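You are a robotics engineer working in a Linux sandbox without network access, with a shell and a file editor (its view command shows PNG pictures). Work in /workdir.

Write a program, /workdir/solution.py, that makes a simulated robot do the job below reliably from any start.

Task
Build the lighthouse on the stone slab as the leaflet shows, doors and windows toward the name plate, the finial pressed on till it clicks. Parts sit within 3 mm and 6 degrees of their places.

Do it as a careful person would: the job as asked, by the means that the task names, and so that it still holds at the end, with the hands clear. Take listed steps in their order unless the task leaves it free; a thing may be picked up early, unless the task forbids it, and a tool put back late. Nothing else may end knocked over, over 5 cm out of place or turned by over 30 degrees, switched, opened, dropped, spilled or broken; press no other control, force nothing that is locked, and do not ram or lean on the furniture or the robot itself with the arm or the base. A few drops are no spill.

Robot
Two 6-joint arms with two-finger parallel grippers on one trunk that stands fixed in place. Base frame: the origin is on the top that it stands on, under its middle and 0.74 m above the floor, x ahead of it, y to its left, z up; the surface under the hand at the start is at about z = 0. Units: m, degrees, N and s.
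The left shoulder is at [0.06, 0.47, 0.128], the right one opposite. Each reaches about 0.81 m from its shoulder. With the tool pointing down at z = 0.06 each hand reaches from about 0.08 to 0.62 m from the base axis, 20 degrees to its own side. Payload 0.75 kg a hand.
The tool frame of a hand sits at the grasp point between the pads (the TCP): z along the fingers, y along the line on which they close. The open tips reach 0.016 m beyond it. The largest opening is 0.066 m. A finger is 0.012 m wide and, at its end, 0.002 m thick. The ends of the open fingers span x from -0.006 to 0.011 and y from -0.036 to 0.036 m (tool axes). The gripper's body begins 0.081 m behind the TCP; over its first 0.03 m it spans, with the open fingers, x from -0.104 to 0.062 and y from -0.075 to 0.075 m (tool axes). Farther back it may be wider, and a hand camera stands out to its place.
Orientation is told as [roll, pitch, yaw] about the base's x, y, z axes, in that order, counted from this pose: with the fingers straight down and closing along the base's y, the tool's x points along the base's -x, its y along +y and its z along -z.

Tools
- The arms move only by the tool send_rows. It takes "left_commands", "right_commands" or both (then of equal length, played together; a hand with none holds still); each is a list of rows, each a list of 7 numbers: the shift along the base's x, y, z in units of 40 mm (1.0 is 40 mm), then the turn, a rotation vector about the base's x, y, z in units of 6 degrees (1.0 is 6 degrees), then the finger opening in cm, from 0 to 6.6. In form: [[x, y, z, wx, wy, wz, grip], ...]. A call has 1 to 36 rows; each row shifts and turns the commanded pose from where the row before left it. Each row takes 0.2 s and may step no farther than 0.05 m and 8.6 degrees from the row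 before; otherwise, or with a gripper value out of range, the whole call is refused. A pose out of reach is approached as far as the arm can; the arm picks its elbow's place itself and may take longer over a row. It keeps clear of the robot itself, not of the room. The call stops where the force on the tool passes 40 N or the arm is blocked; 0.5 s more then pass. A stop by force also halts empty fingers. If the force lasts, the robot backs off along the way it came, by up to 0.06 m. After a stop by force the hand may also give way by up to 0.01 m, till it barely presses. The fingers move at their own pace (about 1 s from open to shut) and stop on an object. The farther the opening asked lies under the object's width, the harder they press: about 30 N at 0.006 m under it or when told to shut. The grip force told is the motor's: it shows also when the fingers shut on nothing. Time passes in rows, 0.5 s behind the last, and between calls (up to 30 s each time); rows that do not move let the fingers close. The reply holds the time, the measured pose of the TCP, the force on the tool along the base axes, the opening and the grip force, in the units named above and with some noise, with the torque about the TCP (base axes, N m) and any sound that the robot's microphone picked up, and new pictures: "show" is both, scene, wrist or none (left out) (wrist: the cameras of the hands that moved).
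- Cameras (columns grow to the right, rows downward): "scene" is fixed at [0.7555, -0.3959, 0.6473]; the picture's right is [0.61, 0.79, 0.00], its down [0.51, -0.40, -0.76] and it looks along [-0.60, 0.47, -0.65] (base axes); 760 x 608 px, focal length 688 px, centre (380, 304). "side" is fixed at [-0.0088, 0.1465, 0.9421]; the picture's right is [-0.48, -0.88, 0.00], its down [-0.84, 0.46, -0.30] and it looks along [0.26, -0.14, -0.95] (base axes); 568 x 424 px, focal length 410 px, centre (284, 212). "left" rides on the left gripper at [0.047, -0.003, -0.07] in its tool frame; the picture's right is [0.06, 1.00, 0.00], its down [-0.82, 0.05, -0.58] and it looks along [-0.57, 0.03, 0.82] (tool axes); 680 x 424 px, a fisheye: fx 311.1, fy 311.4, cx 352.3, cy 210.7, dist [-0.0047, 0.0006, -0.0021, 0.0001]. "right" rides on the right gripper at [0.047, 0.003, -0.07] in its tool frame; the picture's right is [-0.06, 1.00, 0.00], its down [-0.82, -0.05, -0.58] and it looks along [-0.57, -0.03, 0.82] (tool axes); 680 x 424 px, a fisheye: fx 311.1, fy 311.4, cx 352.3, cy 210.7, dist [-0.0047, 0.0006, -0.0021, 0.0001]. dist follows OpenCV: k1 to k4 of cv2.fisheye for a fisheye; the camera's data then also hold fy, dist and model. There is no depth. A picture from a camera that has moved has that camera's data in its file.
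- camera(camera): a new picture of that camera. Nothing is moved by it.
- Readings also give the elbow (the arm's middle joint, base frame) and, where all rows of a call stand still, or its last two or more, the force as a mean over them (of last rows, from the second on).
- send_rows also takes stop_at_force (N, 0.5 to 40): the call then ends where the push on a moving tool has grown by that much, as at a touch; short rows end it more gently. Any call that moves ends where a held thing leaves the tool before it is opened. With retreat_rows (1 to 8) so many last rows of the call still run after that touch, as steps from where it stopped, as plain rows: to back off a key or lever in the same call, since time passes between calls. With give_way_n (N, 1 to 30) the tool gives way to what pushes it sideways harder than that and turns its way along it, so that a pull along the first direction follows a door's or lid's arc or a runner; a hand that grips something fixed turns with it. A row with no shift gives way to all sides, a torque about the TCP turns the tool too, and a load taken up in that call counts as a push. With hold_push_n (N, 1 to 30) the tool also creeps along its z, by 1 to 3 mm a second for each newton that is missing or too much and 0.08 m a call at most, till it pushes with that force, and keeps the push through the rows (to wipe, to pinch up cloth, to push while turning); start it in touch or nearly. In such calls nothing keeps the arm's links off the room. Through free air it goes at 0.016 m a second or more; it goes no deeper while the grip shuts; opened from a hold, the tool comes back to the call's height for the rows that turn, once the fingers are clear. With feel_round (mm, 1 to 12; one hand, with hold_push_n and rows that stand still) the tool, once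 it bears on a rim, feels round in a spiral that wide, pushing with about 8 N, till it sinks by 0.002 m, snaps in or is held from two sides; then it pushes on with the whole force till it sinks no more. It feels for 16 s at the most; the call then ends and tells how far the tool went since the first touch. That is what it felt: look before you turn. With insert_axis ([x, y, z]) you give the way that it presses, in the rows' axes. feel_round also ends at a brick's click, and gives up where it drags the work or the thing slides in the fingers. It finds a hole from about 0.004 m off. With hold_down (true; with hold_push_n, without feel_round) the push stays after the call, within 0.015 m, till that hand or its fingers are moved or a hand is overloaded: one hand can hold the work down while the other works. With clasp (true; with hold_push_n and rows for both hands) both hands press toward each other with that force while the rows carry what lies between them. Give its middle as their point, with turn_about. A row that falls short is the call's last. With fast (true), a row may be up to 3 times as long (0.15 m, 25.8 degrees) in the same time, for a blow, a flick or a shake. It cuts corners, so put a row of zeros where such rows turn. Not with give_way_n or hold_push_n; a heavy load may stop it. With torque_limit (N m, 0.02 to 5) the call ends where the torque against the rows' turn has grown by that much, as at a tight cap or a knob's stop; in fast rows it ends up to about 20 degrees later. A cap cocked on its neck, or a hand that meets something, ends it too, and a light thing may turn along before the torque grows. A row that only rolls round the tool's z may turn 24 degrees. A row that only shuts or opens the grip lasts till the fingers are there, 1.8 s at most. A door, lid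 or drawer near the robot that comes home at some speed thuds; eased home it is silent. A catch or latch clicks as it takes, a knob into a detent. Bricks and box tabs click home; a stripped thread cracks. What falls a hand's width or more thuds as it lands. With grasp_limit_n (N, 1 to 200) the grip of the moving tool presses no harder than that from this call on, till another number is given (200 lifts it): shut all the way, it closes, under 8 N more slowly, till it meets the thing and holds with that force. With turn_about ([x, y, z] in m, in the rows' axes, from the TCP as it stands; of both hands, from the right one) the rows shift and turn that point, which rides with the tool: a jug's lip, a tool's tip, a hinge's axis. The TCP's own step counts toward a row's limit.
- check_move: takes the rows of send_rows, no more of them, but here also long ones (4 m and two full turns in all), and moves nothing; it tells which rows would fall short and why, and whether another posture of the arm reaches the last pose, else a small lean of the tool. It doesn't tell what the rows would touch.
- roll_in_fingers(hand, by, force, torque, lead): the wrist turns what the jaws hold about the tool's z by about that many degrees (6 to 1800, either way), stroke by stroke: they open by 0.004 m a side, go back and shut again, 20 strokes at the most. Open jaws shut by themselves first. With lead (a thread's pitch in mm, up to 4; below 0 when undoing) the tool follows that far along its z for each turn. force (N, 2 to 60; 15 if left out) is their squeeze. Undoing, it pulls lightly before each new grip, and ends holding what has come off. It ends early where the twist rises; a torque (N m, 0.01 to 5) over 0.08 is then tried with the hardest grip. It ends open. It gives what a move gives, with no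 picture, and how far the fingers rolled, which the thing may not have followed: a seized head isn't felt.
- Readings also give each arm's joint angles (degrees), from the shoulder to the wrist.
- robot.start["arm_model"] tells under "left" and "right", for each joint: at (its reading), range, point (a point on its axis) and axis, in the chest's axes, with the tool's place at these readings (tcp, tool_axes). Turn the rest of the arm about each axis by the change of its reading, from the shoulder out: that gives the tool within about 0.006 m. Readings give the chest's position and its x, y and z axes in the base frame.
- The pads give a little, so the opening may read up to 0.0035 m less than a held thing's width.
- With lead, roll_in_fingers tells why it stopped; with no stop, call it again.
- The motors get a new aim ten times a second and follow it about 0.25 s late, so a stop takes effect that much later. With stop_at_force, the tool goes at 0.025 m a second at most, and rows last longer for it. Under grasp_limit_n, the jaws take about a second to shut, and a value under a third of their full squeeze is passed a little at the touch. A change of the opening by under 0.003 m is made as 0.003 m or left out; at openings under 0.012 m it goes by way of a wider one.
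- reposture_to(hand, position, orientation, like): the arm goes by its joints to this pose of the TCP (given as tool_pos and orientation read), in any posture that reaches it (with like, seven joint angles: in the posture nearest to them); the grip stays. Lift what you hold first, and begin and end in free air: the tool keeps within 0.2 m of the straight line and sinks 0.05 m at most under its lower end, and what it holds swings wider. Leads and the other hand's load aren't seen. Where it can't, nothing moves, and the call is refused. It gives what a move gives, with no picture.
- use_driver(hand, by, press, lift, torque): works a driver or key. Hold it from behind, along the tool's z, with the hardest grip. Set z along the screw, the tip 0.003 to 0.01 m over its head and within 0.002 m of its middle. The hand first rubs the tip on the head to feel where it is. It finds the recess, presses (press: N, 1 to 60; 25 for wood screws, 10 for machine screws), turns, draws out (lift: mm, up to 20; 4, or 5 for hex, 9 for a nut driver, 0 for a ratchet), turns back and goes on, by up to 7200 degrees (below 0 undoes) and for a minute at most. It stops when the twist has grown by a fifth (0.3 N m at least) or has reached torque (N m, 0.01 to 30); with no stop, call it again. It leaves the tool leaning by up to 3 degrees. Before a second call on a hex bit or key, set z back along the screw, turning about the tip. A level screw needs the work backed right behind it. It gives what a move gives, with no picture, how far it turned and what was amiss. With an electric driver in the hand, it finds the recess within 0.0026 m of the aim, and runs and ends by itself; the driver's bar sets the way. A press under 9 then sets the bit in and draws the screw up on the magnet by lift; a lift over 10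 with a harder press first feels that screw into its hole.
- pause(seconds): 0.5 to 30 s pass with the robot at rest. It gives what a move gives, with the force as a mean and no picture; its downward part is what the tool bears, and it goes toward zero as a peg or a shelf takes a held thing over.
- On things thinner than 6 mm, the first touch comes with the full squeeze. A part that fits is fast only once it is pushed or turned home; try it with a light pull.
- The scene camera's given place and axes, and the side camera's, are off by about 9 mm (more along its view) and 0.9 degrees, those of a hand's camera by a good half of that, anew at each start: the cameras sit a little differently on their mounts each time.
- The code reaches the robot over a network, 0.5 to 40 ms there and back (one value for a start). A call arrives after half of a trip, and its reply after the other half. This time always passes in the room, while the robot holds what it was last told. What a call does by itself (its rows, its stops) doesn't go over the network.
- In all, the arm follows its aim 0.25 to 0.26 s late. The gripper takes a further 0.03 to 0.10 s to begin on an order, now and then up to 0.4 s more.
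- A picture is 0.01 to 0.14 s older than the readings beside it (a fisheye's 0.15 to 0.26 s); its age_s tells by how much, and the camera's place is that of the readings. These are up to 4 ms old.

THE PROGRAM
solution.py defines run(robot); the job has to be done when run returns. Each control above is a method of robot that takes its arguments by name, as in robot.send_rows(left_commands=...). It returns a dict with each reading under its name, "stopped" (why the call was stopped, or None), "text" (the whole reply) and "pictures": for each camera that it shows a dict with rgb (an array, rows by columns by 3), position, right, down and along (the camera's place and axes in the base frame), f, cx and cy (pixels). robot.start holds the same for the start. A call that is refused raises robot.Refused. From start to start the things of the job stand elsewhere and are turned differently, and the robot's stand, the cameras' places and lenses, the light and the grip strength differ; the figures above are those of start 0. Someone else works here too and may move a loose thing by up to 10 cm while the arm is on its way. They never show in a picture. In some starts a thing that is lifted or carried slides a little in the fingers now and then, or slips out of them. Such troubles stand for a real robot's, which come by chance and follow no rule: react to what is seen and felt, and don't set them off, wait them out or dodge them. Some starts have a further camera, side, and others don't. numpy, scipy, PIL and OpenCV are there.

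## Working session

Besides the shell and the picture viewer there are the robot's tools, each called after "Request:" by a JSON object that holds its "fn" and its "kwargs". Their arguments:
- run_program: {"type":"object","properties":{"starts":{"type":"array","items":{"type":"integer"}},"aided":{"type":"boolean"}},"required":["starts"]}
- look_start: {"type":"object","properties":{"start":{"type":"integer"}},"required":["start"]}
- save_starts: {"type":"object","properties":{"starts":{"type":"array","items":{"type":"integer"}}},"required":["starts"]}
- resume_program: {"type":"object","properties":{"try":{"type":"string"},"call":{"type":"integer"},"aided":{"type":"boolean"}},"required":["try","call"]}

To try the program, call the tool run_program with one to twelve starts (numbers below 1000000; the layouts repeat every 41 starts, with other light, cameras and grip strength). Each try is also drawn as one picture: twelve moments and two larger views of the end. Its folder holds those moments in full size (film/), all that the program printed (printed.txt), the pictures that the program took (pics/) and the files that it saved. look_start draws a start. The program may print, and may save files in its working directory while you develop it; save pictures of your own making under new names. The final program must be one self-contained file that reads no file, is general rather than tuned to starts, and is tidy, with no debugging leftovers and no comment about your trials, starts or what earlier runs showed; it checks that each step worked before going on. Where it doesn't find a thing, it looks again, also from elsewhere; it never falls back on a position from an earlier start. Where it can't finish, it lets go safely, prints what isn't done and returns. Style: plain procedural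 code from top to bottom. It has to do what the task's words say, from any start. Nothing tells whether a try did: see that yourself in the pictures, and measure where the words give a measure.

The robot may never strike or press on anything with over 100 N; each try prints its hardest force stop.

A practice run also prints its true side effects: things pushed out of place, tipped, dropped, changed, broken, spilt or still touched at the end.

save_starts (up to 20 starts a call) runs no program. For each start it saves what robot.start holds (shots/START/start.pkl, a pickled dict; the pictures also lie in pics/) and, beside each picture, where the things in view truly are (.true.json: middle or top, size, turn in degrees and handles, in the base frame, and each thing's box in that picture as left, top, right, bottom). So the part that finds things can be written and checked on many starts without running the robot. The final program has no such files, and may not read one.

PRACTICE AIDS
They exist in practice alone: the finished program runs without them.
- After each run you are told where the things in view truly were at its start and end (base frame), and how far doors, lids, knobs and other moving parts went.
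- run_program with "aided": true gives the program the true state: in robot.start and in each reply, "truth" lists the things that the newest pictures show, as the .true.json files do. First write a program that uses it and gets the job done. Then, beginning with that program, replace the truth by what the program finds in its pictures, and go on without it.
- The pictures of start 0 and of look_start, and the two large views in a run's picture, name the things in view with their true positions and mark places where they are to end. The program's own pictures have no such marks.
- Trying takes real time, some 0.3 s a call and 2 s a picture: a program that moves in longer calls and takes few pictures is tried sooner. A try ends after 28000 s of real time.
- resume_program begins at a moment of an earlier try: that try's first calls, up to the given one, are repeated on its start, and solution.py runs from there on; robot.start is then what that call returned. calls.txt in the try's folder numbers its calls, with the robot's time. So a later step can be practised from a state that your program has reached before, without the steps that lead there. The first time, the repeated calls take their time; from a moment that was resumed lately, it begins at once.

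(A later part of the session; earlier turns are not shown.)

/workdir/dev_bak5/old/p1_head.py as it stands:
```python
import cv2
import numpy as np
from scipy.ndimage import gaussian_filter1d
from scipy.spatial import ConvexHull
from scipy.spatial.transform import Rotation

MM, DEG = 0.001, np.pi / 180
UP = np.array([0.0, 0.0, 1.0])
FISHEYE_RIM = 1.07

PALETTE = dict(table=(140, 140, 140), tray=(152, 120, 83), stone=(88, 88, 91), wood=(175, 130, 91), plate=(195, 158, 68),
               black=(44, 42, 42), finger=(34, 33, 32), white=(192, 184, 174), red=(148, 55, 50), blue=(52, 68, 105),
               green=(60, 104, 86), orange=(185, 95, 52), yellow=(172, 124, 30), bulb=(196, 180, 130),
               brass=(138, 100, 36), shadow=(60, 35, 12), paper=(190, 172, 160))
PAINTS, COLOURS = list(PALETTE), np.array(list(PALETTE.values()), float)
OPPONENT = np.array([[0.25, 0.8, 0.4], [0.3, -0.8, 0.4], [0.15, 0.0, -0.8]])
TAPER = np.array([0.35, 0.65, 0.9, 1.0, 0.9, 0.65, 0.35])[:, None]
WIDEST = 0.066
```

```bash
cd /workdir/dev && cat p1_head.py p5_arm.py p6_world.py p7_motion.py
```

```text
from functools import lru_cache

import cv2
import numpy as np
from scipy.ndimage import gaussian_filter1d
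from scipy.optimize import differential_evolution
from scipy.spatial import ConvexHull
from scipy.spatial.transform import Rotation

MM, DEG = 0.001, np.pi / 180
UP = np.array([0.0, 0.0, 1.0])
FISHEYE_RIM = 1.07

PALETTE = dict(table=(140, 140, 140), tray=(152, 120, 83), stone=(88, 88, 91), wood=(175, 130, 91), plate=(195, 158, 68),
               black=(44, 42, 42), finger=(34, 33, 32), white=(192, 184, 174), red=(148, 55, 50), blue=(52, 68, 105),
               green=(60, 104, 86), orange=(185, 95, 52), yellow=(172, 124, 30), bulb=(196, 180, 130),
               brass=(138, 100, 36), mirror=(118, 77, 20), shadow=(60, 35, 12), paper=(179, 171, 168),
               glass=(147, 130, 110), haze=(163, 167, 145), smoke=(118, 112, 95), rim=(125, 77, 25), glint=(134, 109, 74))
PAINTS, COLOURS = list(PALETTE), np.array(list(PALETTE.values()), float)
OPPONENT = np.array([[0.25, 0.8, 0.4], [0.3, -0.8, 0.4], [0.15, 0.0, -0.8]])
TAPER = np.array([0.35, 0.65, 0.9, 1.0, 0.9, 0.65, 0.35])[:, None]
SHARP_STEP, SHADOW_STEP = np.array([0.002, 0.057, 0.416, 0.804, 0.416, 0.057, 0.002]), 0.48
WIDEST = 0.066
PAD, TIP = np.array([(2.5, 0, 8), (2.9, 0, 15.8)]) * MM
JOINT_ERROR = np.array([1.5, 1.5, 1.5, 3.0, 2.0, 3.0]) * DEG
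DRIFT = (1.0 * MM, 0.25 * DEG)
NUDGE = np.array([1.2 * MM, 1.2 * MM, 0.1 * MM, 0, 0, 0.5 * DEG])
SLIP = np.array([3 * MM, 0.8 * MM, 3 * MM, 3 * DEG, 7 * DEG, 3 * DEG])
SLIDES = ((0, 0), (6, 0), (2, 14), (2, -14), (12, 0), (-5, 0), (7, 14), (7, -14), (3, 30), (3, -30))
ENOUGH, SURE = 0.16, 0.45
HIGH, LEAN, SQUEEZE = 0.31, 32 * DEG, 15


# ---------------------------------------------------------------- the arms' geometry

def about(axis, angle):
    c, s = np.cos(angle), np.sin(angle)
    return np.array({"y": [[c, 0, s], [0, 1, 0], [-s, 0, c]], "z": [[c, -s, 0], [s, c, 0], [0, 0, 1]]}[axis])


def tool_axes(azimuth, tilt):
    """Fingers that close level and lean from straight down toward azimuth, with the camera under them."""
    return about("z", azimuth) @ about("y", np.pi - tilt)


def read_tool(reply, side):
    turn = Rotation.from_euler("xyz", reply[side + "_orientation"], degrees=True).as_matrix()
    return pose(reply[side + "_tool_pos"], turn @ tool_axes(0, 0))


def make_arm(start, side):
    """An arm's links and limits from the robot's model of it, and its state at the start."""
    model = start["arm_model"][side]
    shoulder, elbow, wrist = np.array(model["point"])[[1, 3, 5]]
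    upper = elbow - shoulder
    limits = np.radians(np.array(model["range"])[[0, 1, 3, 4, 5, 6]])
    crook = np.arctan2(np.hypot(*upper[:2]) * np.sign(upper[:2] @ (wrist - shoulder)[:2]), upper[2]) - model["at"][1] * DEG
    limits[1:3] += [[crook], [-crook]]
    arm = dict(side=side, shoulder=shoulder + start["chest position"], limits=limits,
               links=np.linalg.norm([upper, wrist - elbow, model["tcp"] - wrist], axis=1),
               tool=read_tool(start, side), width=start[side + "_grip_width"], opening=WIDEST)
    arm.update(q=joints_for(arm, arm["tool"]), command=arm["tool"], T=arm["tool"], offsets=np.zeros(6), holds=None, parked=False)
    return arm


def chain(arm, q):
    """The tool's pose for joint angles q, and each joint's place and axis."""
    R, p, places, axes = np.eye(3), arm["shoulder"], [], []
    for axis, angle, length in zip("zyyzyz", q, (0, arm["links"][0], 0, arm["links"][1], 0, arm["links"][2])):
        places.append(p), axes.append(R[:, "xyz".index(axis)])
        R = R @ about(axis, angle)
        p = p + length * R[:, 2]
    return pose(p, R), np.array(places), np.array(axes)


def tool_at(arm, q):
    return chain(arm, q)[0]


def jacobian(arm, q):
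    T, places, axes = chain(arm, q)
    return np.c_[np.cross(axes, T[:3, 3] - places), axes].T


def joints_for(arm, T):
    """Joint angles (elbow up, wrist bent down) for a pose of the tool; out of reach, the elbow comes out straight."""
    upper, fore, hand = arm["links"]
    x, y, z = T[:3, 3] - hand * T[:3, 2] - arm["shoulder"]
    elbow = np.arccos(np.clip((x * x + y * y + z * z - upper ** 2 - fore ** 2) / (2 * upper * fore), -1, 1))
    lift = np.arctan2(np.hypot(x, y), z) - np.arctan2(fore * np.sin(elbow), upper + fore * np.cos(elbow))
    R = (about("z", np.arctan2(y, x)) @ about("y", lift + elbow)).T @ T[:3, :3]
    return np.array([np.arctan2(y, x), lift, elbow, np.arctan2(R[1, 2], R[0, 2]), np.arccos(np.clip(R[2, 2], -1, 1)),
                     np.arctan2(R[2, 1], -R[2, 0])])


def true_joints(arm, T):
    """The motors' angles that put the hand truly at T, by what the pictures have shown of the arm's errors."""
    return joints_for(arm, T @ inverse(arm["T"]) @ tool_at(arm, arm["q"] + arm["offsets"])) - arm["offsets"]


def true_tool(arm, q):
    return tool_at(arm, q + arm["offsets"]) @ inverse(tool_at(arm, arm["q"] + arm["offsets"])) @ arm["T"]


def joint_room(arm, q):
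    """How far the joints are from their ends, from a straight elbow and from a straight wrist."""
    return min((q - arm["limits"][:, 0]).min(), (arm["limits"][:, 1] - q).min(), q[2] - 14 * DEG, q[4] - 12 * DEG)


# ---------------------------------------------------------------- what is believed about the arms and the things

def make_world(robot):
    """One joint estimate holds both hands' true poses, the things' poses and the errors of the joints' readings."""
    arms = {side: make_arm(robot.start, side) for side in ("left", "right")}
    things = {name: dict(name=name, shape=form, T=np.eye(4), known=False, score=0, faced=False, built=False,
                         pitches=(0, 90) if name == "finial" else (0,)) for name, form in SHAPES.items()}
    movers = [*arms.values(), *things.values()]
    cov = np.eye(6 * (len(movers) + 2)) * MM ** 2
    for k, mover in enumerate(movers):
        mover["rows"] = slice(6 * k, 6 * k + 6)
    world = dict(robot=robot, arms=arms, things=things, movers=movers, cov=cov, heard="")
    for k, arm in enumerate(arms.values(), len(movers)):
        arm["joint_rows"] = slice(6 * k, 6 * k + 6)
        spreads = np.vstack([own_jacobian(arm, arm["q"]), np.eye(6)]) * JOINT_ERROR
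        both = np.r_[arm["rows"], arm["joint_rows"]]
        cov[np.ix_(both, both)] = spreads @ spreads.T + np.diag([2 * MM] * 3 + [DEG] * 3 + [0] * 6) ** 2
    return world


def own_jacobian(arm, q):
    return np.kron(np.eye(2), tool_at(arm, q + arm["offsets"])[:3, :3].T) @ jacobian(arm, q + arm["offsets"])


def believe(world, thing, T, sigma):
    """Take a thing to be at T, give or take sigma, whatever was believed before."""
    rows = thing["rows"]
    world["cov"][rows, :] = world["cov"][:, rows] = 0
    world["cov"][rows, rows] = spread(T, sigma)
    thing.update(T=T, known=True)


def attach(world, thing, base, T, sigma):
    """Take a thing to be at T in the frame of a hand or of another thing, give or take sigma."""
    carry = np.eye(len(world["cov"]))
    carry[thing["rows"]] = adjoint(T) @ carry[base["rows"]]
    world["cov"] = carry @ world["cov"] @ carry.T
    thing.update(T=base["T"] @ T, known=True)
    doubt(world, thing, sigma)


def doubt(world, thing, sigma, frame=None):
    world["cov"][thing["rows"], thing["rows"]] += spread(thing["T"], sigma, frame)


def doubt_grip(world, arm, share):
    """Allow for the held part having slid and swung between the pads by this share of what it may."""
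    if arm["holds"] is not None:
        doubt(world, arm["holds"], share * SLIP, arm["T"] @ pose(PAD))


def loosen(world):
    """Allow for things having been nudged a little: the slab with what is built on it, the others each by itself."""
    slab = world["things"]["slab"]
    riders = np.zeros((len(world["cov"]), 6))
    for thing in known_things(world, [arm["holds"] for arm in world["arms"].values()]):
        if thing is slab or thing["built"]:
            riders[thing["rows"]] = adjoint(inverse(slab["T"]) @ thing["T"])
        doubt(world, thing, NUDGE * (0.12 if thing is slab or thing["built"] else 1))
    world["cov"] += riders @ spread(slab["T"], NUDGE) @ riders.T


def known_things(world, but=()):
    left_out = [other["name"] for other in but if other is not None]
    return [thing for name, thing in world["things"].items() if thing["known"] and name not in left_out]


def is_held(world, thing):
    return any(arm["holds"] is thing for arm in world["arms"].values())


def take_readings(world, reply):
    """Carry the hands' poses, and what they hold, along with the motors' readings."""
    for side, arm in world["arms"].items():
        tool = read_tool(reply, side)
        q = joints_for(arm, tool)
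        T, cov = true_tool(arm, q), world["cov"]
        riders = np.zeros((len(cov), 6))
        riders[arm["rows"]] = np.eye(6)
        if arm["holds"] is not None:
            grip = inverse(arm["T"]) @ arm["holds"]["T"]
            riders[arm["holds"]["rows"]], arm["holds"]["T"] = adjoint(grip), T @ grip
        carry = np.eye(len(cov))
        carry[:, arm["joint_rows"]] += riders @ (own_jacobian(arm, q) - own_jacobian(arm, arm["q"]))
        way = np.linalg.norm(q - arm["q"])
        world["cov"] = carry @ cov @ carry.T + riders @ np.diag(np.repeat(DRIFT, 3) ** 2 * way) @ riders.T
        arm.update(T=T, q=q, tool=tool, width=reply[side + "_grip_width"], force=np.array(reply[side + "_contact_force"]))
        if arm["holds"] is not None and arm["width"] < 0.6 * arm["held_width"]:
            arm["holds"].update(known=False, score=0, pitches=PITCHES)
            arm["holds"] = None
    world["heard"] += str(reply.get("heard") or "")


def calibrate_camera(world, arm):
    """Find how the hand's camera sits on its mount from the open fingers in its first picture."""
    view = make_view(world["robot"].start["pictures"][arm["side"]])
    blades = dict(shape=jaws(arm["width"]), T=arm["tool"])
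    mask_out(view, covered_by(view, shape(*jaws(arm["width"] - 4 * MM, True)["solids"][2:]), arm["tool"]))
    fit(view, [blades], [], [blades], spread(arm["tool"], [5 * MM] * 3 + [0.4 * DEG] * 3, view["T"]), (30, 20, 10, 5, 3, 2))
    arm.update(mount=inverse(blades["T"]) @ view["T"], gain=1.0)


def mask_fingers(arm, view):
    """Leave the fingers' pixels out of account, except round a held part, whose outline shows against them."""
    fingers, part = jaws(arm["width"], True), arm["holds"]
    hidden = covered_by(view, fingers, arm["T"])
    if part is not None:
        hidden &= ~covered_by(view, part["shape"], part["T"], (41, 17))
        view["fingers"] = [(fingers, inverse(arm["mount"]))]
    mask_out(view, hidden)


def take_view(world, arm):
    """A new picture of a hand's camera, at the pose that it is believed to have."""
    send(world, arm, [arm["command"]])
    view = make_view(world["robot"].camera(camera=arm["side"])["pictures"][arm["side"]], arm["gain"])
    view.update(T=arm["T"] @ arm["mount"], q=arm["q"])
    mask_fingers(arm, view)
    return view


def update(world, arm, view, chosen, reaches, matches=None):
    """Bring all beliefs in line with the chosen things' edges in a picture."""
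    step, world["cov"] = fit(view, chosen, known_things(world, chosen), world["movers"], world["cov"], reaches, arm, matches)
    for each in world["arms"].values():
        each["offsets"] = each["offsets"] + step[each["joint_rows"]]


# ---------------------------------------------------------------- keeping clear of things

def surface_points(form, spacing):
    """Points along a shape's edges."""
    return np.vstack([outline(form, eye, spacing)[0] for eye in ([9.0, 0, 0], [0, 9.0, 0])[:1 + ("profile" in form["solids"][0])]])


@lru_cache(64)
def hand_points(width):
    """Points that stand for the gripper, in the tool's frame, and the room that each needs."""
    body = shape(box(-35, 35, -75, 75, -108, -81, "finger"), box(-12, 12, -75, 75, -108, -81, "finger"),
                 box(20, 63, -13, 13, -92, -68, "finger"), box(-104, -25, -32, 32, -140, -93, "finger"),
                 box(-28, 28, -30, 30, -230, -108, "finger"))
    points = np.vstack([surface_points(jaws(width), 4 * MM), surface_points(jaws(width, True), 12 * MM), surface_points(body, 14 * MM)])
    return points, np.clip(1 * MM + 0.07 * (16 * MM - points[:, 2]), 0, 15 * MM)


def hand_and_load(arm):
    points, room = hand_points(arm["width"])
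    if arm["holds"] is None:
        return points, room
    load = apply(inverse(arm["T"]) @ arm["holds"]["T"], surface_points(arm["holds"]["shape"], 10 * MM))
    return np.vstack([points, load]), np.r_[room, [3 * MM] * len(load)]


def clearance(points, room, obstacles):
    """The least distance of the points from the table and the obstacles, beyond the room that they need."""
    least = (points[:, 2] - room).min()
    for body in obstacles:
        local = apply(inverse(body["T"]), points)
        near = np.maximum(body["shape"]["low"] - local, local - body["shape"]["high"]).max(1) - room < min(least, 0.04)
        for solid in body["shape"]["solids"] if near.any() else ():
            p, planes = local[near], solid.get("planes", solid.get("hull"))
            if "profile" in solid:
                p = np.c_[np.hypot(*(p - solid["at"])[:, :2].T), p[:, 2]]
            least = min(least, ((p @ planes[:, :-1].T + planes[:, -1]).max(1) - room[near]).min())
    return min(least, 0.04)


def arm_clearance(arm, q, hand, obstacles):
    """The clearance of the hand's points and the forearm with the joints at q."""
    elbow, wrist = chain(arm, q + arm["offsets"])[1][[2, 4]]
    points = np.vstack([apply(true_tool(arm, q), hand[0]), np.linspace(elbow, wrist, 10)])
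    return clearance(points, np.r_[hand[1], [0.045] * 10], obstacles + [TRUNK])


def ease(arm, stations, hand, obstacles):
    """How comfortably the hand can be at these poses, up to 2; far below zero, it can't."""
    joints = [true_joints(arm, T) for T in stations]
    room = min(joint_room(arm, q) for q in joints)
    clear = np.array([arm_clearance(arm, q, hand, obstacles) if room > 0 else -1 for q in joints])
    return -9 if clear.min() < 0 else np.sqrt(min(room / (25 * DEG), 1)) + np.sqrt((clear / (10 * MM)).clip(0, 1)).mean()


# ---------------------------------------------------------------- moving

def send(world, arm, commands, **options):
    """Lead the hand through these commanded poses, in rows of a size that the robot takes. Tells whether nothing stopped it."""
    rows, short = [], False
    for T in commands:
        step = difference(T, arm["command"]) / np.repeat([0.04, 6 * DEG], 3)
        count = int(max(np.linalg.norm(step[:3]) / 1.2, np.linalg.norm(step[3:]) / 1.4)) + 1
        rows += [[*(step / count).tolist(), arm["opening"] * 100]] * count
        arm["command"] = T
    for first in range(0, len(rows), 36):
        reply = world["robot"].send_rows(**{arm["side"] + "_commands": rows[first:first + 36]}, show="none", **options)
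        take_readings(world, reply)
        short = short or "as far as the arm can" in reply["text"]
        if short or reply["stopped"]:
            arm["command"] = arm["tool"]
        if reply["stopped"]:
            return False
    return True


def sag(arm, T):
    """How far the hand may hang below its command at this pose."""
    return 0.056 * max(0, np.hypot(*(T[:3, 3] - arm["shoulder"])[:2]) - 0.2)


def lift(world, arm, height, aside=(0, 0)):
    """Raise the hand by at least this height, slowly at first."""
    slack = max(0, sag(arm, arm["tool"]) + (arm["tool"] - arm["command"])[2, 3])
    send(world, arm, [pose(np.r_[aside, height + slack] * share) @ arm["command"] for share in (0.2, 0.4, 0.65, 1)])
    loosen(world)


def lifted_joints(arm, T, level):
    """Joints for the hand lifted from T to this level, as far as they go, and drawn in toward the shoulder if need be."""
    inward, margin = unit((arm["shoulder"] - T[:3, 3]) * [1, 1, 0]), 6 * DEG
    for pull in np.arange(0, 0.2, 0.02):
        q = true_joints(arm, pose(pull * inward + max(0, level - T[2, 3]) * UP) @ T)
        q = q.clip(arm["limits"][:, 0] + margin, arm["limits"][:, 1] - margin)
        if joint_room(arm, q) > 0:
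            return q
    return true_joints(arm, T)


def joint_path(arm, stations):
    path = []
    for a, b in zip(stations, stations[1:]):
        count = int(np.abs(b - a) @ [0.6, 0.6, 0.45, 0.2, 0.3, 0.25] / 0.04) + 1
        path += list(a + np.outer(np.arange(1, count + 1) / count, b - a))
    return path


def travel(world, arm, goal):
    """Move the hand to a pose in free air, by the lowest way that keeps it and its load clear of everything.
    Tells whether it got there."""
    hand, obstacles, end = hand_and_load(arm), known_things(world, [arm["holds"]]), true_joints(arm, goal)
    wanted = min(22 * MM, *[arm_clearance(arm, q, hand, obstacles) - 3 * MM for q in (arm["q"], end)])
    best = None
    for level in np.arange(min(arm["T"][2, 3], goal[2, 3]), 0.42, 0.03):
        rise, fall = lifted_joints(arm, arm["T"], level), lifted_joints(arm, goal, level)
        path = joint_path(arm, [arm["q"], rise, rise, fall, fall, end])
        room = min(arm_clearance(arm, q, hand, obstacles) for q in path)
        if best is None or room > best[0] + MM:
            best = room, path
        if room >= wanted:
            break
    loosen(world)
    arm["parked"] = False
    path = [tool_at(arm, q) for q in best[1]]
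    if send(world, arm, [raised(T, sag(arm, T)) for T in path]) and (excess := (arm["T"] - goal)[2, 3]) > 12 * MM:
        send(world, arm, [raised(arm["command"], 4 * MM - excess)])
    return np.linalg.norm((goal - arm["T"])[:3, 3]) < 30 * MM


def park(world, arm):
    if not arm["parked"]:
        arm["parked"] = travel(world, arm, pose((0.34, 0.9 * arm["shoulder"][1], HIGH + 0.01), tool_axes(0, 0)))


def take_turn(world, arm):
    """Get the other arm out of this one's way."""
    for other in world["arms"].values():
        if other is not arm:
            park(world, other)


def steer(world, arm, body, error):
    """Correct the command by what the hand or its load is off; turns too small for the motors to follow are left out."""
    turn = error[3:] * (np.linalg.norm(error[3:]) > 0.6 * DEG)
    step = np.r_[error[:3] + np.cross(turn, (arm["T"] - body["T"])[:3, 3]), turn]
    shares = np.linspace(0, 1, int(np.linalg.norm(step[:3]) / (12 * MM)) + 2)[1:]
    return send(world, arm, [nudged(arm["command"], step * share) for share in shares])


def sink(world, arm, body, goal, sideways, height):
    """Bring the hand, or what it holds, down to a pose close by in ever smaller steps, correcting the command by the
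    readings. It keeps from going back up, since the joints' friction throws it sideways when it does.
    Tells whether it got near."""
    slack = 0
    for _ in range(14):
        error, before = difference(goal, body["T"]), body["T"][2, 3]
        off, above = np.hypot(*error[:2]), -error[2]
        if slack > 16 * MM or (off < sideways and abs(above) < height and np.linalg.norm(error[3:]) < 1.5 * DEG):
            break
        drop = 0.7 * above if above < -height else max(0, min(0.8 * above, above - 2 * off + sideways))
        if not steer(world, arm, body, np.r_[error[:2] * (0.7 if off < 4 * MM else 0.95), -drop, 0.8 * error[3:]]):
            return False
        slack = max(0, slack + drop - (before - body["T"][2, 3]))
    return np.linalg.norm(difference(goal, body["T"])[:3]) < sideways + height + 1.5 * MM


def lower(world, arm, part, goal, depth):
    """Let a part down to a pose in small steps, slowest just over the rim of a seat of this depth, till it is there or
    something bears it. What is left of the push is slight."""
    slack = 0
    for _ in range(30):
        error, before = difference(goal, part["T"]), part["T"][2, 3]
        gap = -error[2] - depth
        if slack > 5.5 * MM or -error[2] < 0.5 * MM:
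            break
        drop = 0.4 * MM if gap > 0 and np.hypot(*error[:2]) > 0.3 * MM + 0.15 * gap else 1.5 * MM if gap > -MM else 2.5 * MM
        drop = min(drop, 0.5 * MM - error[2])
        if not steer(world, arm, part, np.r_[error[:2] * (0.6 if gap > -MM else 0.3), -drop, 0, 0, 0]):
            break
        slack = max(0, slack + drop - (before - part["T"][2, 3])) * (gap < 2 * MM)
    if slack > 4 * MM:
        send(world, arm, [raised(arm["command"], slack - 3 * MM)])


def set_fingers(world, arm, opening, **options):
    arm["opening"] = float(np.clip(opening, 0, WIDEST))
    send(world, arm, [arm["command"]] * 2, **options)


def open_wide(world, arm):
    """Open the fingers all the way, for the camera's sake, if there is room."""
    if arm["opening"] < WIDEST and arm_clearance(arm, arm["q"], hand_points(WIDEST), known_things(world)) > 0:
        set_fingers(world, arm, WIDEST)


def camera_pose(arm, point, distance, azimuth, slant):
    """The hand's pose from which its camera sees a point, slant degrees off the plumb line."""
    R = tool_axes(azimuth, slant - 35 * DEG)
    return pose(point - R @ (arm["mount"][:3, 3] + distance * arm["mount"][:3, 2]), R)
```

```bash
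cd /workdir/dev && cat p9_task.py
```

```text
# ---------------------------------------------------------------- planning a part's way

def step_of(base, spot, level, depth, grip, turns=0, clear=None):
    return dict(base=base, seat=pose(np.array([*spot, level]) * MM), depth=depth * MM, grip=grip * MM, turns=turns,
                clear=(clear or depth) * MM)


# What each part stands on, where and how high, how deep it fits, how high it is gripped, and in how many turns it looks right.
STEPS = {
    "cottage": step_of("slab", SQUARE_PAD, 24, 7.4, 21, turns=1),
    "roof": step_of("cottage", (0, 0), 24.2, 7.8, 18, turns=2),
    "life ring": step_of("slab", BOLLARD, 24, 22, 12),
    "door drum": step_of("slab", ROUND_PAD, 24, 7.4, 25, turns=1),
    "wide red drum": step_of("door drum", (0, 0), 36.2, 7.8, 25),
    "window drum": step_of("wide red drum", (0, 0), 36.2, 7.8, 25, turns=1),
    "narrow red drum": step_of("window drum", (0, 0), 36.2, 7.8, 25),
    "gallery": step_of("narrow red drum", (0, 0), 36.2, 7.8, 13),
    "lamp": step_of("gallery", (0, 0), 12.7, 8.1, 20),
    "lantern": step_of("gallery", (0, 0), 12.7, 8.1, 25, clear=27),
    "dome": step_of("lantern", (0, 0), 28.4, 7.1, 14),
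    "finial": step_of("dome", (0, 0), 26.6, 6.5, 12),
}


def base_of(world, part):
    return world["things"][STEPS[part["name"]]["base"]]


def seat_of(world, part, yaw):
    """The pose that a part is to have, turned as near to this yaw as it may be."""
    step, base = STEPS[part["name"]], base_of(world, part)
    if step["turns"]:
        front = yaw_of((base if step["turns"] == 2 else world["things"]["slab"])["T"])
        yaw = yaw + wrap(front - yaw, 2 * np.pi / step["turns"])
    return upright(*apply(base["T"], step["seat"][:3, 3]), yaw)


def misfit(world, part):
    """The step that would take a part to its seat."""
    return difference(seat_of(world, part, yaw_of(part["T"])), part["T"])


def is_seated(world, part):
    error = misfit(world, part)
    return np.hypot(*error[:2]) < 2.5 * MM and abs(error[2]) < 2.5 * MM and np.hypot(*error[3:5]) < 4 * DEG and abs(error[5]) < 4 * DEG


def seats_for(world, part):
    return [seat_of(world, part, yaw) for yaw in np.linspace(0, 2 * np.pi, STEPS[part["name"]]["turns"] or 24, endpoint=False)]


def rests_for(world, part, pitch):
    """For a few free spots on the trays and the slab, freest first, the poses in which a part may stand or lie there."""
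    cell, spots = 4 * MM, []
    grid = np.stack(np.meshgrid(*[np.arange(-30, 31) * cell] * 2, [0]), -1).reshape(-1, 3)
    for ground in (thing for thing in known_things(world) if thing["name"] in GROUNDS):
        points, eye = apply(ground["T"], grid + GROUNDS[ground["name"]] * UP), ground["T"][:3, 3] + 5 * UP
        bare = np.abs(cast(known_things(world, [part]), eye, unit(points - eye))[0] - np.linalg.norm(points - eye, axis=1)) < MM
        room = cv2.distanceTransform(np.uint8(bare).reshape(61, 61), cv2.DIST_L2, 5).ravel() * cell
        for _ in range(3):
            spots += [(room.max(), points[room.argmax()])] * bool(room.max() > 0.4 * size_of(part) + cell)
            room = room * (np.linalg.norm(points - points[room.argmax()], axis=1) > 60 * MM)
    ways = attitudes(part, 90) if pitch else [upright(0, 0, 0, yaw * DEG) for yaw in range(0, 360, 30)]
    return [[pose(spot) @ way for way in ways] for _, spot in sorted(spots, key=lambda spot: -spot[0])]


def backed_off(T):
    return raised(T @ pose(-30 * MM * UP), 20 * MM)


def grips_for(part, shifts):
    """Ways to take a part as it rests, with the fingertips off the ground and the pads shifted along their width by each of
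    these distances: the tool's pose and the width between the pads."""
    R, points = part["T"][:3, :3], apply(part["T"], surface_points(part["shape"], 3 * MM))
    level, centre = R[:, np.abs(R[2, :2]).argmin()], apply(part["T"], STEPS[part["name"]]["grip"] * UP)
    tips = surface_points(jaws(0), 2 * MM)
    for tilt in range(0, 51, 10) if R[2, 2] > 0.9 else range(-45, 46, 5):
        for turn in range(0, 360, 15 if is_round(part) and abs(R[2, 2]) > 0.9 else 90):
            axes = tool_axes(np.arctan2(level[1], level[0]) + turn * DEG, tilt * DEG)
            across = (points - centre) @ axes[:, 1]
            for shift in shifts if np.ptp(across) < WIDEST - 5 * MM else ():
                T = pose(centre + axes @ ([shift, (across.max() + across.min()) / 2, 0] - PAD), axes)
                yield raised(T, max(0, points[:, 2].min() + 2 * MM - apply(T, tips)[:, 2].min())), np.ptp(across)


def comfort(arm, T, height, hand, obstacles, lean, weight):
    """How well the hand gets down to a pose from this height and away again; it is best with the fingers at this lean."""
    tilt = np.arctan2(-T[2, 0], -T[2, 2])
    if abs(tilt) > 70 * DEG:
        return -9
    return ease(arm, [T, raised(T, 8 * MM), raised(T, height), backed_off(T)], hand, obstacles) + 1 - weight * abs(tilt - lean)


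def best_goal(arm, part, grip, goals, hand, obstacles, tried):
    """The best of these poses to bring a part to with this grip, and its merit. tried keeps what has been worked out."""
    options = [(-9, None)]
    for goal in goals:
        T = goal @ grip
        key = goal[:3, 3].round(3).tobytes(), np.round(12 * T[:3, :3]).astype(int).tobytes()
        if key not in tried:
            tried[key] = comfort(arm, T, STEPS[part["name"]]["clear"] + 15 * MM, hand, obstacles, LEAN, 0.7)
        options.append((tried[key] - 0.02 * abs(yaw_of(goal @ inverse(part["T"]))), goal))
    return max(options, key=lambda option: option[0])


def plan_for(world, part, goals, tight=False):
    """The best hand and grip to take a part with, and the best of these poses to bring it to. None if there is no way.
    In a tight spot the fingers open less and may graze what is beside the part."""
    obstacles, options, best = known_things(world, [part]), [], dict(merit=0)
    for T, width in grips_for(part, (-3 * MM, 0, 3 * MM) if tight else (0,)):
        opening = min(WIDEST, round(width + (5 if tight else 10) * MM, 3))
        points, room = hand_points(opening)
        hand = points, room - 2 * MM * tight
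        options += [(comfort(arm, T, 22 * MM, hand, obstacles, LEAN, 0.35 * (not tight)), arm, T, width, opening, hand)
                    for arm in world["arms"].values()]
    tried = {side: {} for side in world["arms"]}
    for pick, arm, T, width, opening, hand in sorted(options, key=lambda option: -option[0]):
        if pick < max(0, best["merit"] - 3):
            break
        grip = inverse(part["T"]) @ T
        place, goal = best_goal(arm, part, grip, goals, hand, obstacles, tried[arm["side"]])
        if place > 0 and pick + place > best["merit"]:
            best = dict(merit=pick + place, arm=arm, grip=grip, width=width, opening=opening, goal=goal)
    return best if best["merit"] else None


def detour_for(world, part):
    """A plan to put a part down where a hand can take it on to its seat; one that is upside down is laid on its side first."""
    pitches = (0,) if part["T"][2, 2] > 0.9 else (0, 90)
    rests = [rests for pitch in pitches for rests in rests_for(world, part, pitch)]
    for tight in (False, True):
        for goals in rests:
            plan = plan_for(world, part, goals, tight)
            if plan and plan_for(world, dict(part, T=plan["goal"]), seats_for(world, part)):
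                return plan
    return plan_for(world, part, sum(rests[-3:], []), True)


# ---------------------------------------------------------------- taking and placing

def withdraw(world, arm):
    """Open the fingers and draw them back from what they were round."""
    arm["holds"] = None
    set_fingers(world, arm, max(arm["opening"], arm["width"] + 10 * MM))
    away = difference(backed_off(arm["T"]), arm["T"])
    lift(world, arm, away[2] - 8 * MM, away[:2])
    open_wide(world, arm)


def close_on(world, part, plan):
    """Bring the fingers round a part, looking twice on the way, and shut them. Tells whether they hold it."""
    arm, grip, planned = plan["arm"], plan["grip"], part["T"]
    take_turn(world, arm)
    if ease(arm, [backed_off(planned @ grip)], hand_points(arm["width"]), known_things(world)) < 0:
        set_fingers(world, arm, plan["opening"])
    arrived = travel(world, arm, backed_off(planned @ grip))
    look(world, arm, part)
    moved = difference(part["T"], planned)
    if not arrived or not part["score"] or np.linalg.norm(moved[:3]) > 15 * MM or np.linalg.norm(moved[3:]) > 12 * DEG:
        return False
    set_fingers(world, arm, plan["opening"])
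    sink(world, arm, arm, raised(part["T"] @ grip, 22 * MM), 2 * MM, 4 * MM)
    look(world, arm)
    if part["score"] and sink(world, arm, arm, part["T"] @ grip, 0.8 * MM, 1 * MM):
        set_fingers(world, arm, 0, grasp_limit_n=SQUEEZE)
        if -6.5 * MM < arm["width"] - plan["width"] < 3 * MM:
            held, centre = inverse(arm["T"]) @ part["T"], STEPS[part["name"]]["grip"] * UP
            held[1, 3] += (apply(inverse(grip), centre) - apply(held, centre))[1]
            attach(world, part, arm, held, [1 * MM] * 3 + [2 * DEG] * 2 + [DEG])
            arm.update(holds=part, held_width=arm["width"])
            return True
        arm["opening"] = plan["opening"]
    withdraw(world, arm)
    doubt(world, part, resting(part["T"], 4 * MM))
    look(world, arm, part)
    return False


def seat_in_view(world, part):
    """Whether the last picture showed the slab and what is built on it as believed, with the part's seat under the part."""
    work = [thing for thing in known_things(world) if thing["built"] or thing["name"] == "slab"]
    return (sum((thing["support"] - ENOUGH) * thing["edges"] for thing in work) > 0 and part["score"] and base_of(world, part)["score"]
            and np.linalg.norm(misfit(world, part)[:2]) < 20 * MM)


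def fit_in(world, arm, part, yaw):
    """Carry the held part over its seat and let it down onto it, trying a little to the sides if it lands on the rim."""
    step = STEPS[part["name"]]
    if not travel(world, arm, raised(seat_of(world, part, yaw), step["clear"] + 22 * MM) @ inverse(part["T"]) @ arm["T"]):
        return False
    for attempt, aside in enumerate(np.array([(0, 0, 0), (0, 0, 0), (1, 0, 0), (-1, 0, 0), (0, 1, 0), (0, -1, 0)]) * 0.9 * MM):
        doubt_grip(world, arm, 0.4)
        look(world, arm)
        heights = [step["clear"] + 3 * MM] * (step["clear"] > step["depth"] and not attempt) + [step["depth"] + 7 * MM]
        for height in heights:
            if arm["holds"] is None or not seat_in_view(world, part):
                return False
            sink(world, arm, part, raised(seat_of(world, part, yaw_of(part["T"])), height), 0.8 * MM, 2 * MM)
        doubt_grip(world, arm, 0.12)
        look(world, arm)
        if arm["holds"] is None:
            return False
        error = misfit(world, part)
        if np.hypot(*error[:2]) < 3 * MM and -error[2] > step["depth"] + MM and np.linalg.norm(error[3:]) < 3.5 * DEG:
            goal = pose(about("z", np.arctan2(-arm["T"][0, 1], arm["T"][1, 1])) @ aside) @ seat_of(world, part, yaw_of(part["T"]))
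            lower(world, arm, part, goal, step["depth"])
            doubt_grip(world, arm, 0.4)
            loosen(world)
            look(world, arm)
            if -misfit(world, part)[2] < step["depth"] - 3.5 * MM:
                return True
        lift(world, arm, 14 * MM)
    return False


def see_on_seat(world, arm, part):
    """Look whether a part that the hand has left is on its seat, askew over it, or gone."""
    view, left_at = take_view(world, arm), part["T"]
    part["known"] = False
    track(world, arm, view)
    seat = seat_of(world, part, yaw_of(left_at))
    seat = upright(*seat[:3, 3], yaw_of(left_at))
    seated = match_from(world, arm, view, part, seat, [0.7 * MM] * 2 + [0.5 * MM] + [0.5 * DEG] * 2 + [2 * DEG])
    free = best_of(match_from(world, arm, view, part, T, [2 * MM] * 3 + [4 * DEG] * 2 + [2 * DEG]) for T in (raised(seat, 4 * MM), left_at))
    if seated["score"] > max(0.72 * free["score"], ENOUGH):
        base = base_of(world, part)
        T = upright(*(seated["T"][:2, 3] + seat[:2, 3]) / 2, seat[2, 3], yaw_of(seated["T"]))
        attach(world, part, base, inverse(base["T"]) @ T, [0.5 * MM] * 2 + [0.2 * MM] + [0.1 * DEG] * 2 + [2 * DEG])
        part.update(score=1, faced=False)
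    elif free["score"] > 1.5 * ENOUGH:
        believe(world, part, free["T"], [3 * MM] * 3 + [5 * DEG] * 3)
        part.update(score=1)
    else:
        part.update(score=0, pitches=PITCHES)
    study(world, arm, view)


def set_down(world, arm, part, goal):
    """Put the held part down on level ground and see where it has come to rest."""
    for height in (45 * MM, 35 * MM):
        if travel(world, arm, raised(goal, height) @ inverse(part["T"]) @ arm["T"]):
            break
    look(world, arm)
    if arm["holds"] is not None:
        sink(world, arm, part, raised(goal, 5 * MM), 3 * MM, 2 * MM)
        lower(world, arm, part, goal, 4 * MM)
        believe(world, part, goal, resting(goal, 4 * MM))
    withdraw(world, arm)
    look(world, arm, part)


def carry(world, part):
    """One go at bringing a part to its seat. Where no hand can do that, or it doesn't go in, the part is put on a tray for
    the next go. Tells whether there was any way to take it."""
    direct = plan_for(world, part, seats_for(world, part))
    plan = direct or detour_for(world, part)
    if plan is None:
        return False
    arm, origin = plan["arm"], part["T"]
    if close_on(world, part, plan):
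        lift(world, arm, 30 * MM)
        look(world, arm)
        if direct and arm["holds"] is not None and fit_in(world, arm, part, yaw_of(plan["goal"])):
            withdraw(world, arm)
            see_on_seat(world, arm, part)
        elif arm["holds"] is not None:
            rests = sum(rests_for(world, part, 0), [origin] * bool(origin[2, 3] < 0.035))
            merit, rest = best_goal(arm, part, inverse(part["T"]) @ arm["T"], rests, hand_points(arm["width"]), known_things(world, [part]), {})
            set_down(world, arm, part, plan["goal"] if not direct else rest if merit > 0 else origin)
        else:
            lift(world, arm, 30 * MM)
            open_wide(world, arm)
            see_on_seat(world, arm, part)
    return True


def has_clicked(world):
    """Whether a push fit was last heard snapping in rather than popping out."""
    return world["heard"].rfind("snap") > world["heard"].rfind("pop")


def tips_on(part, axes):
    """The hand's pose, with these axes, that has the fingertips on top of a standing part."""
    return pose(apply(part["T"], part["shape"]["high"] * UP) - axes @ TIP, axes)


def press_home(world, part):
    """Set the nearly shut fingertips on the seated finial and push it straight down till it clicks. The command leads the
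    hand by what the joints give under that push, and comes back the same way. Tells whether any hand can get there."""
    hand, obstacles = hand_points(WIDEST), known_things(world, [part])
    ways = [tool_axes(azimuth * DEG, tilt * DEG) for azimuth in range(0, 360, 15) for tilt in (0, 5, 10, 15)]
    merit, arm, axes = max(((comfort(arm, tips_on(part, axes), 22 * MM, hand, obstacles, 0, 2), arm, axes)
                            for arm in world["arms"].values() for axes in ways), key=lambda option: option[0])
    if merit < 0:
        return False
    take_turn(world, arm)
    arrived = travel(world, arm, raised(tips_on(part, axes), 30 * MM))
    look(world, arm)
    if not arrived or not part["score"] or np.linalg.norm(difference(tips_on(part, axes), arm["T"])[:2]) > 20 * MM:
        return True
    sink(world, arm, arm, raised(tips_on(part, axes), 11 * MM), 1.5 * MM, 2 * MM)
    look(world, arm)
    set_fingers(world, arm, 5 * MM)
    if part["score"] and sink(world, arm, arm, raised(tips_on(part, axes), 2.5 * MM), 0.8 * MM, 1.5 * MM):
        J, goal, way = jacobian(arm, arm["q"]), tips_on(part, axes), [arm["command"]]
        give = J @ J[2] / (J[2] @ J[2])
        while 0 < len(way) < 32 and arm["force"][2] < 34 and arm["T"][2, 3] > goal[2, 3] - 5 * MM and not has_clicked(world):
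            step = difference(goal, arm["T"]) * [0.25, 0.25, 0, 0.3, 0.3, 0.3] - 2.5 * MM * give
            way = way + [arm["command"]] if send(world, arm, [nudged(arm["command"], step)]) else []
        send(world, arm, way[::-3] + (way[:1] or [arm["command"]]))
    lift(world, arm, 30 * MM)
    open_wide(world, arm)
    see_on_seat(world, arm, part)
    return True


# ---------------------------------------------------------------- the job

def work_on(world, part):
    """Take the next step toward a part being seen to sit right. Tells whether there was one."""
    base = base_of(world, part)
    if base["built"] and not base["score"]:
        base["built"] = False
        return True
    if not (find(world, world["things"]["slab"]) and find(world, part)):
        return False
    find_front(world, part)
    if not part["score"]:
        return True
    if not is_seated(world, part):
        return carry(world, part)
    if part["name"] == "finial" and not has_clicked(world):
        return press_home(world, part)
    part["built"] = True
    return True


def build(world, parts):
    """Work on the first part that isn't built, till all are or one has had too many goes. Tells whether all are."""
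    goes = dict.fromkeys(PARTS, 0)
    while part := next((part for part in parts if not part["built"]), None):
        goes[part["name"]] += 1
        if goes[part["name"]] > 10 or not work_on(world, part):
            return False
    return True


def inspect(world, parts):
    """Look at the finished work from two or three sides. A part that isn't seen on its seat counts as not built.
    Tells whether all are built."""
    slab = world["things"]["slab"]
    for part in parts:
        part["score"] = 1
    for turn in (50, 130, -90):
        if turn > 0 or not all(part["score"] for part in parts):
            look_at(world, slab["T"][:3, 3] + 0.1 * UP, yaw_of(slab["T"]) + turn * DEG, 0.3, 55 * DEG)
    for part in parts:
        part["built"] = bool(part["score"]) and is_seated(world, part)
    return all(part["built"] for part in parts)


def run(robot):
    world = make_world(robot)
    parts = [world["things"][name] for name in PARTS]
    try:
        survey(world)
        for name in SEARCH_ORDER:
            find(world, world["things"][name], everywhere=False)
        for _ in range(2):
            if not build(world, parts) or inspect(world, parts):
                break
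    except robot.Refused as refusal:
        print("The robot refused a move:", refusal)
    for arm in world["arms"].values():
        park(world, arm)
    undone = [part["name"] for part in parts if not part["built"]]
    print("Not done: " + ", ".join(undone) if undone else "The lighthouse is built and the finial has clicked.")
```

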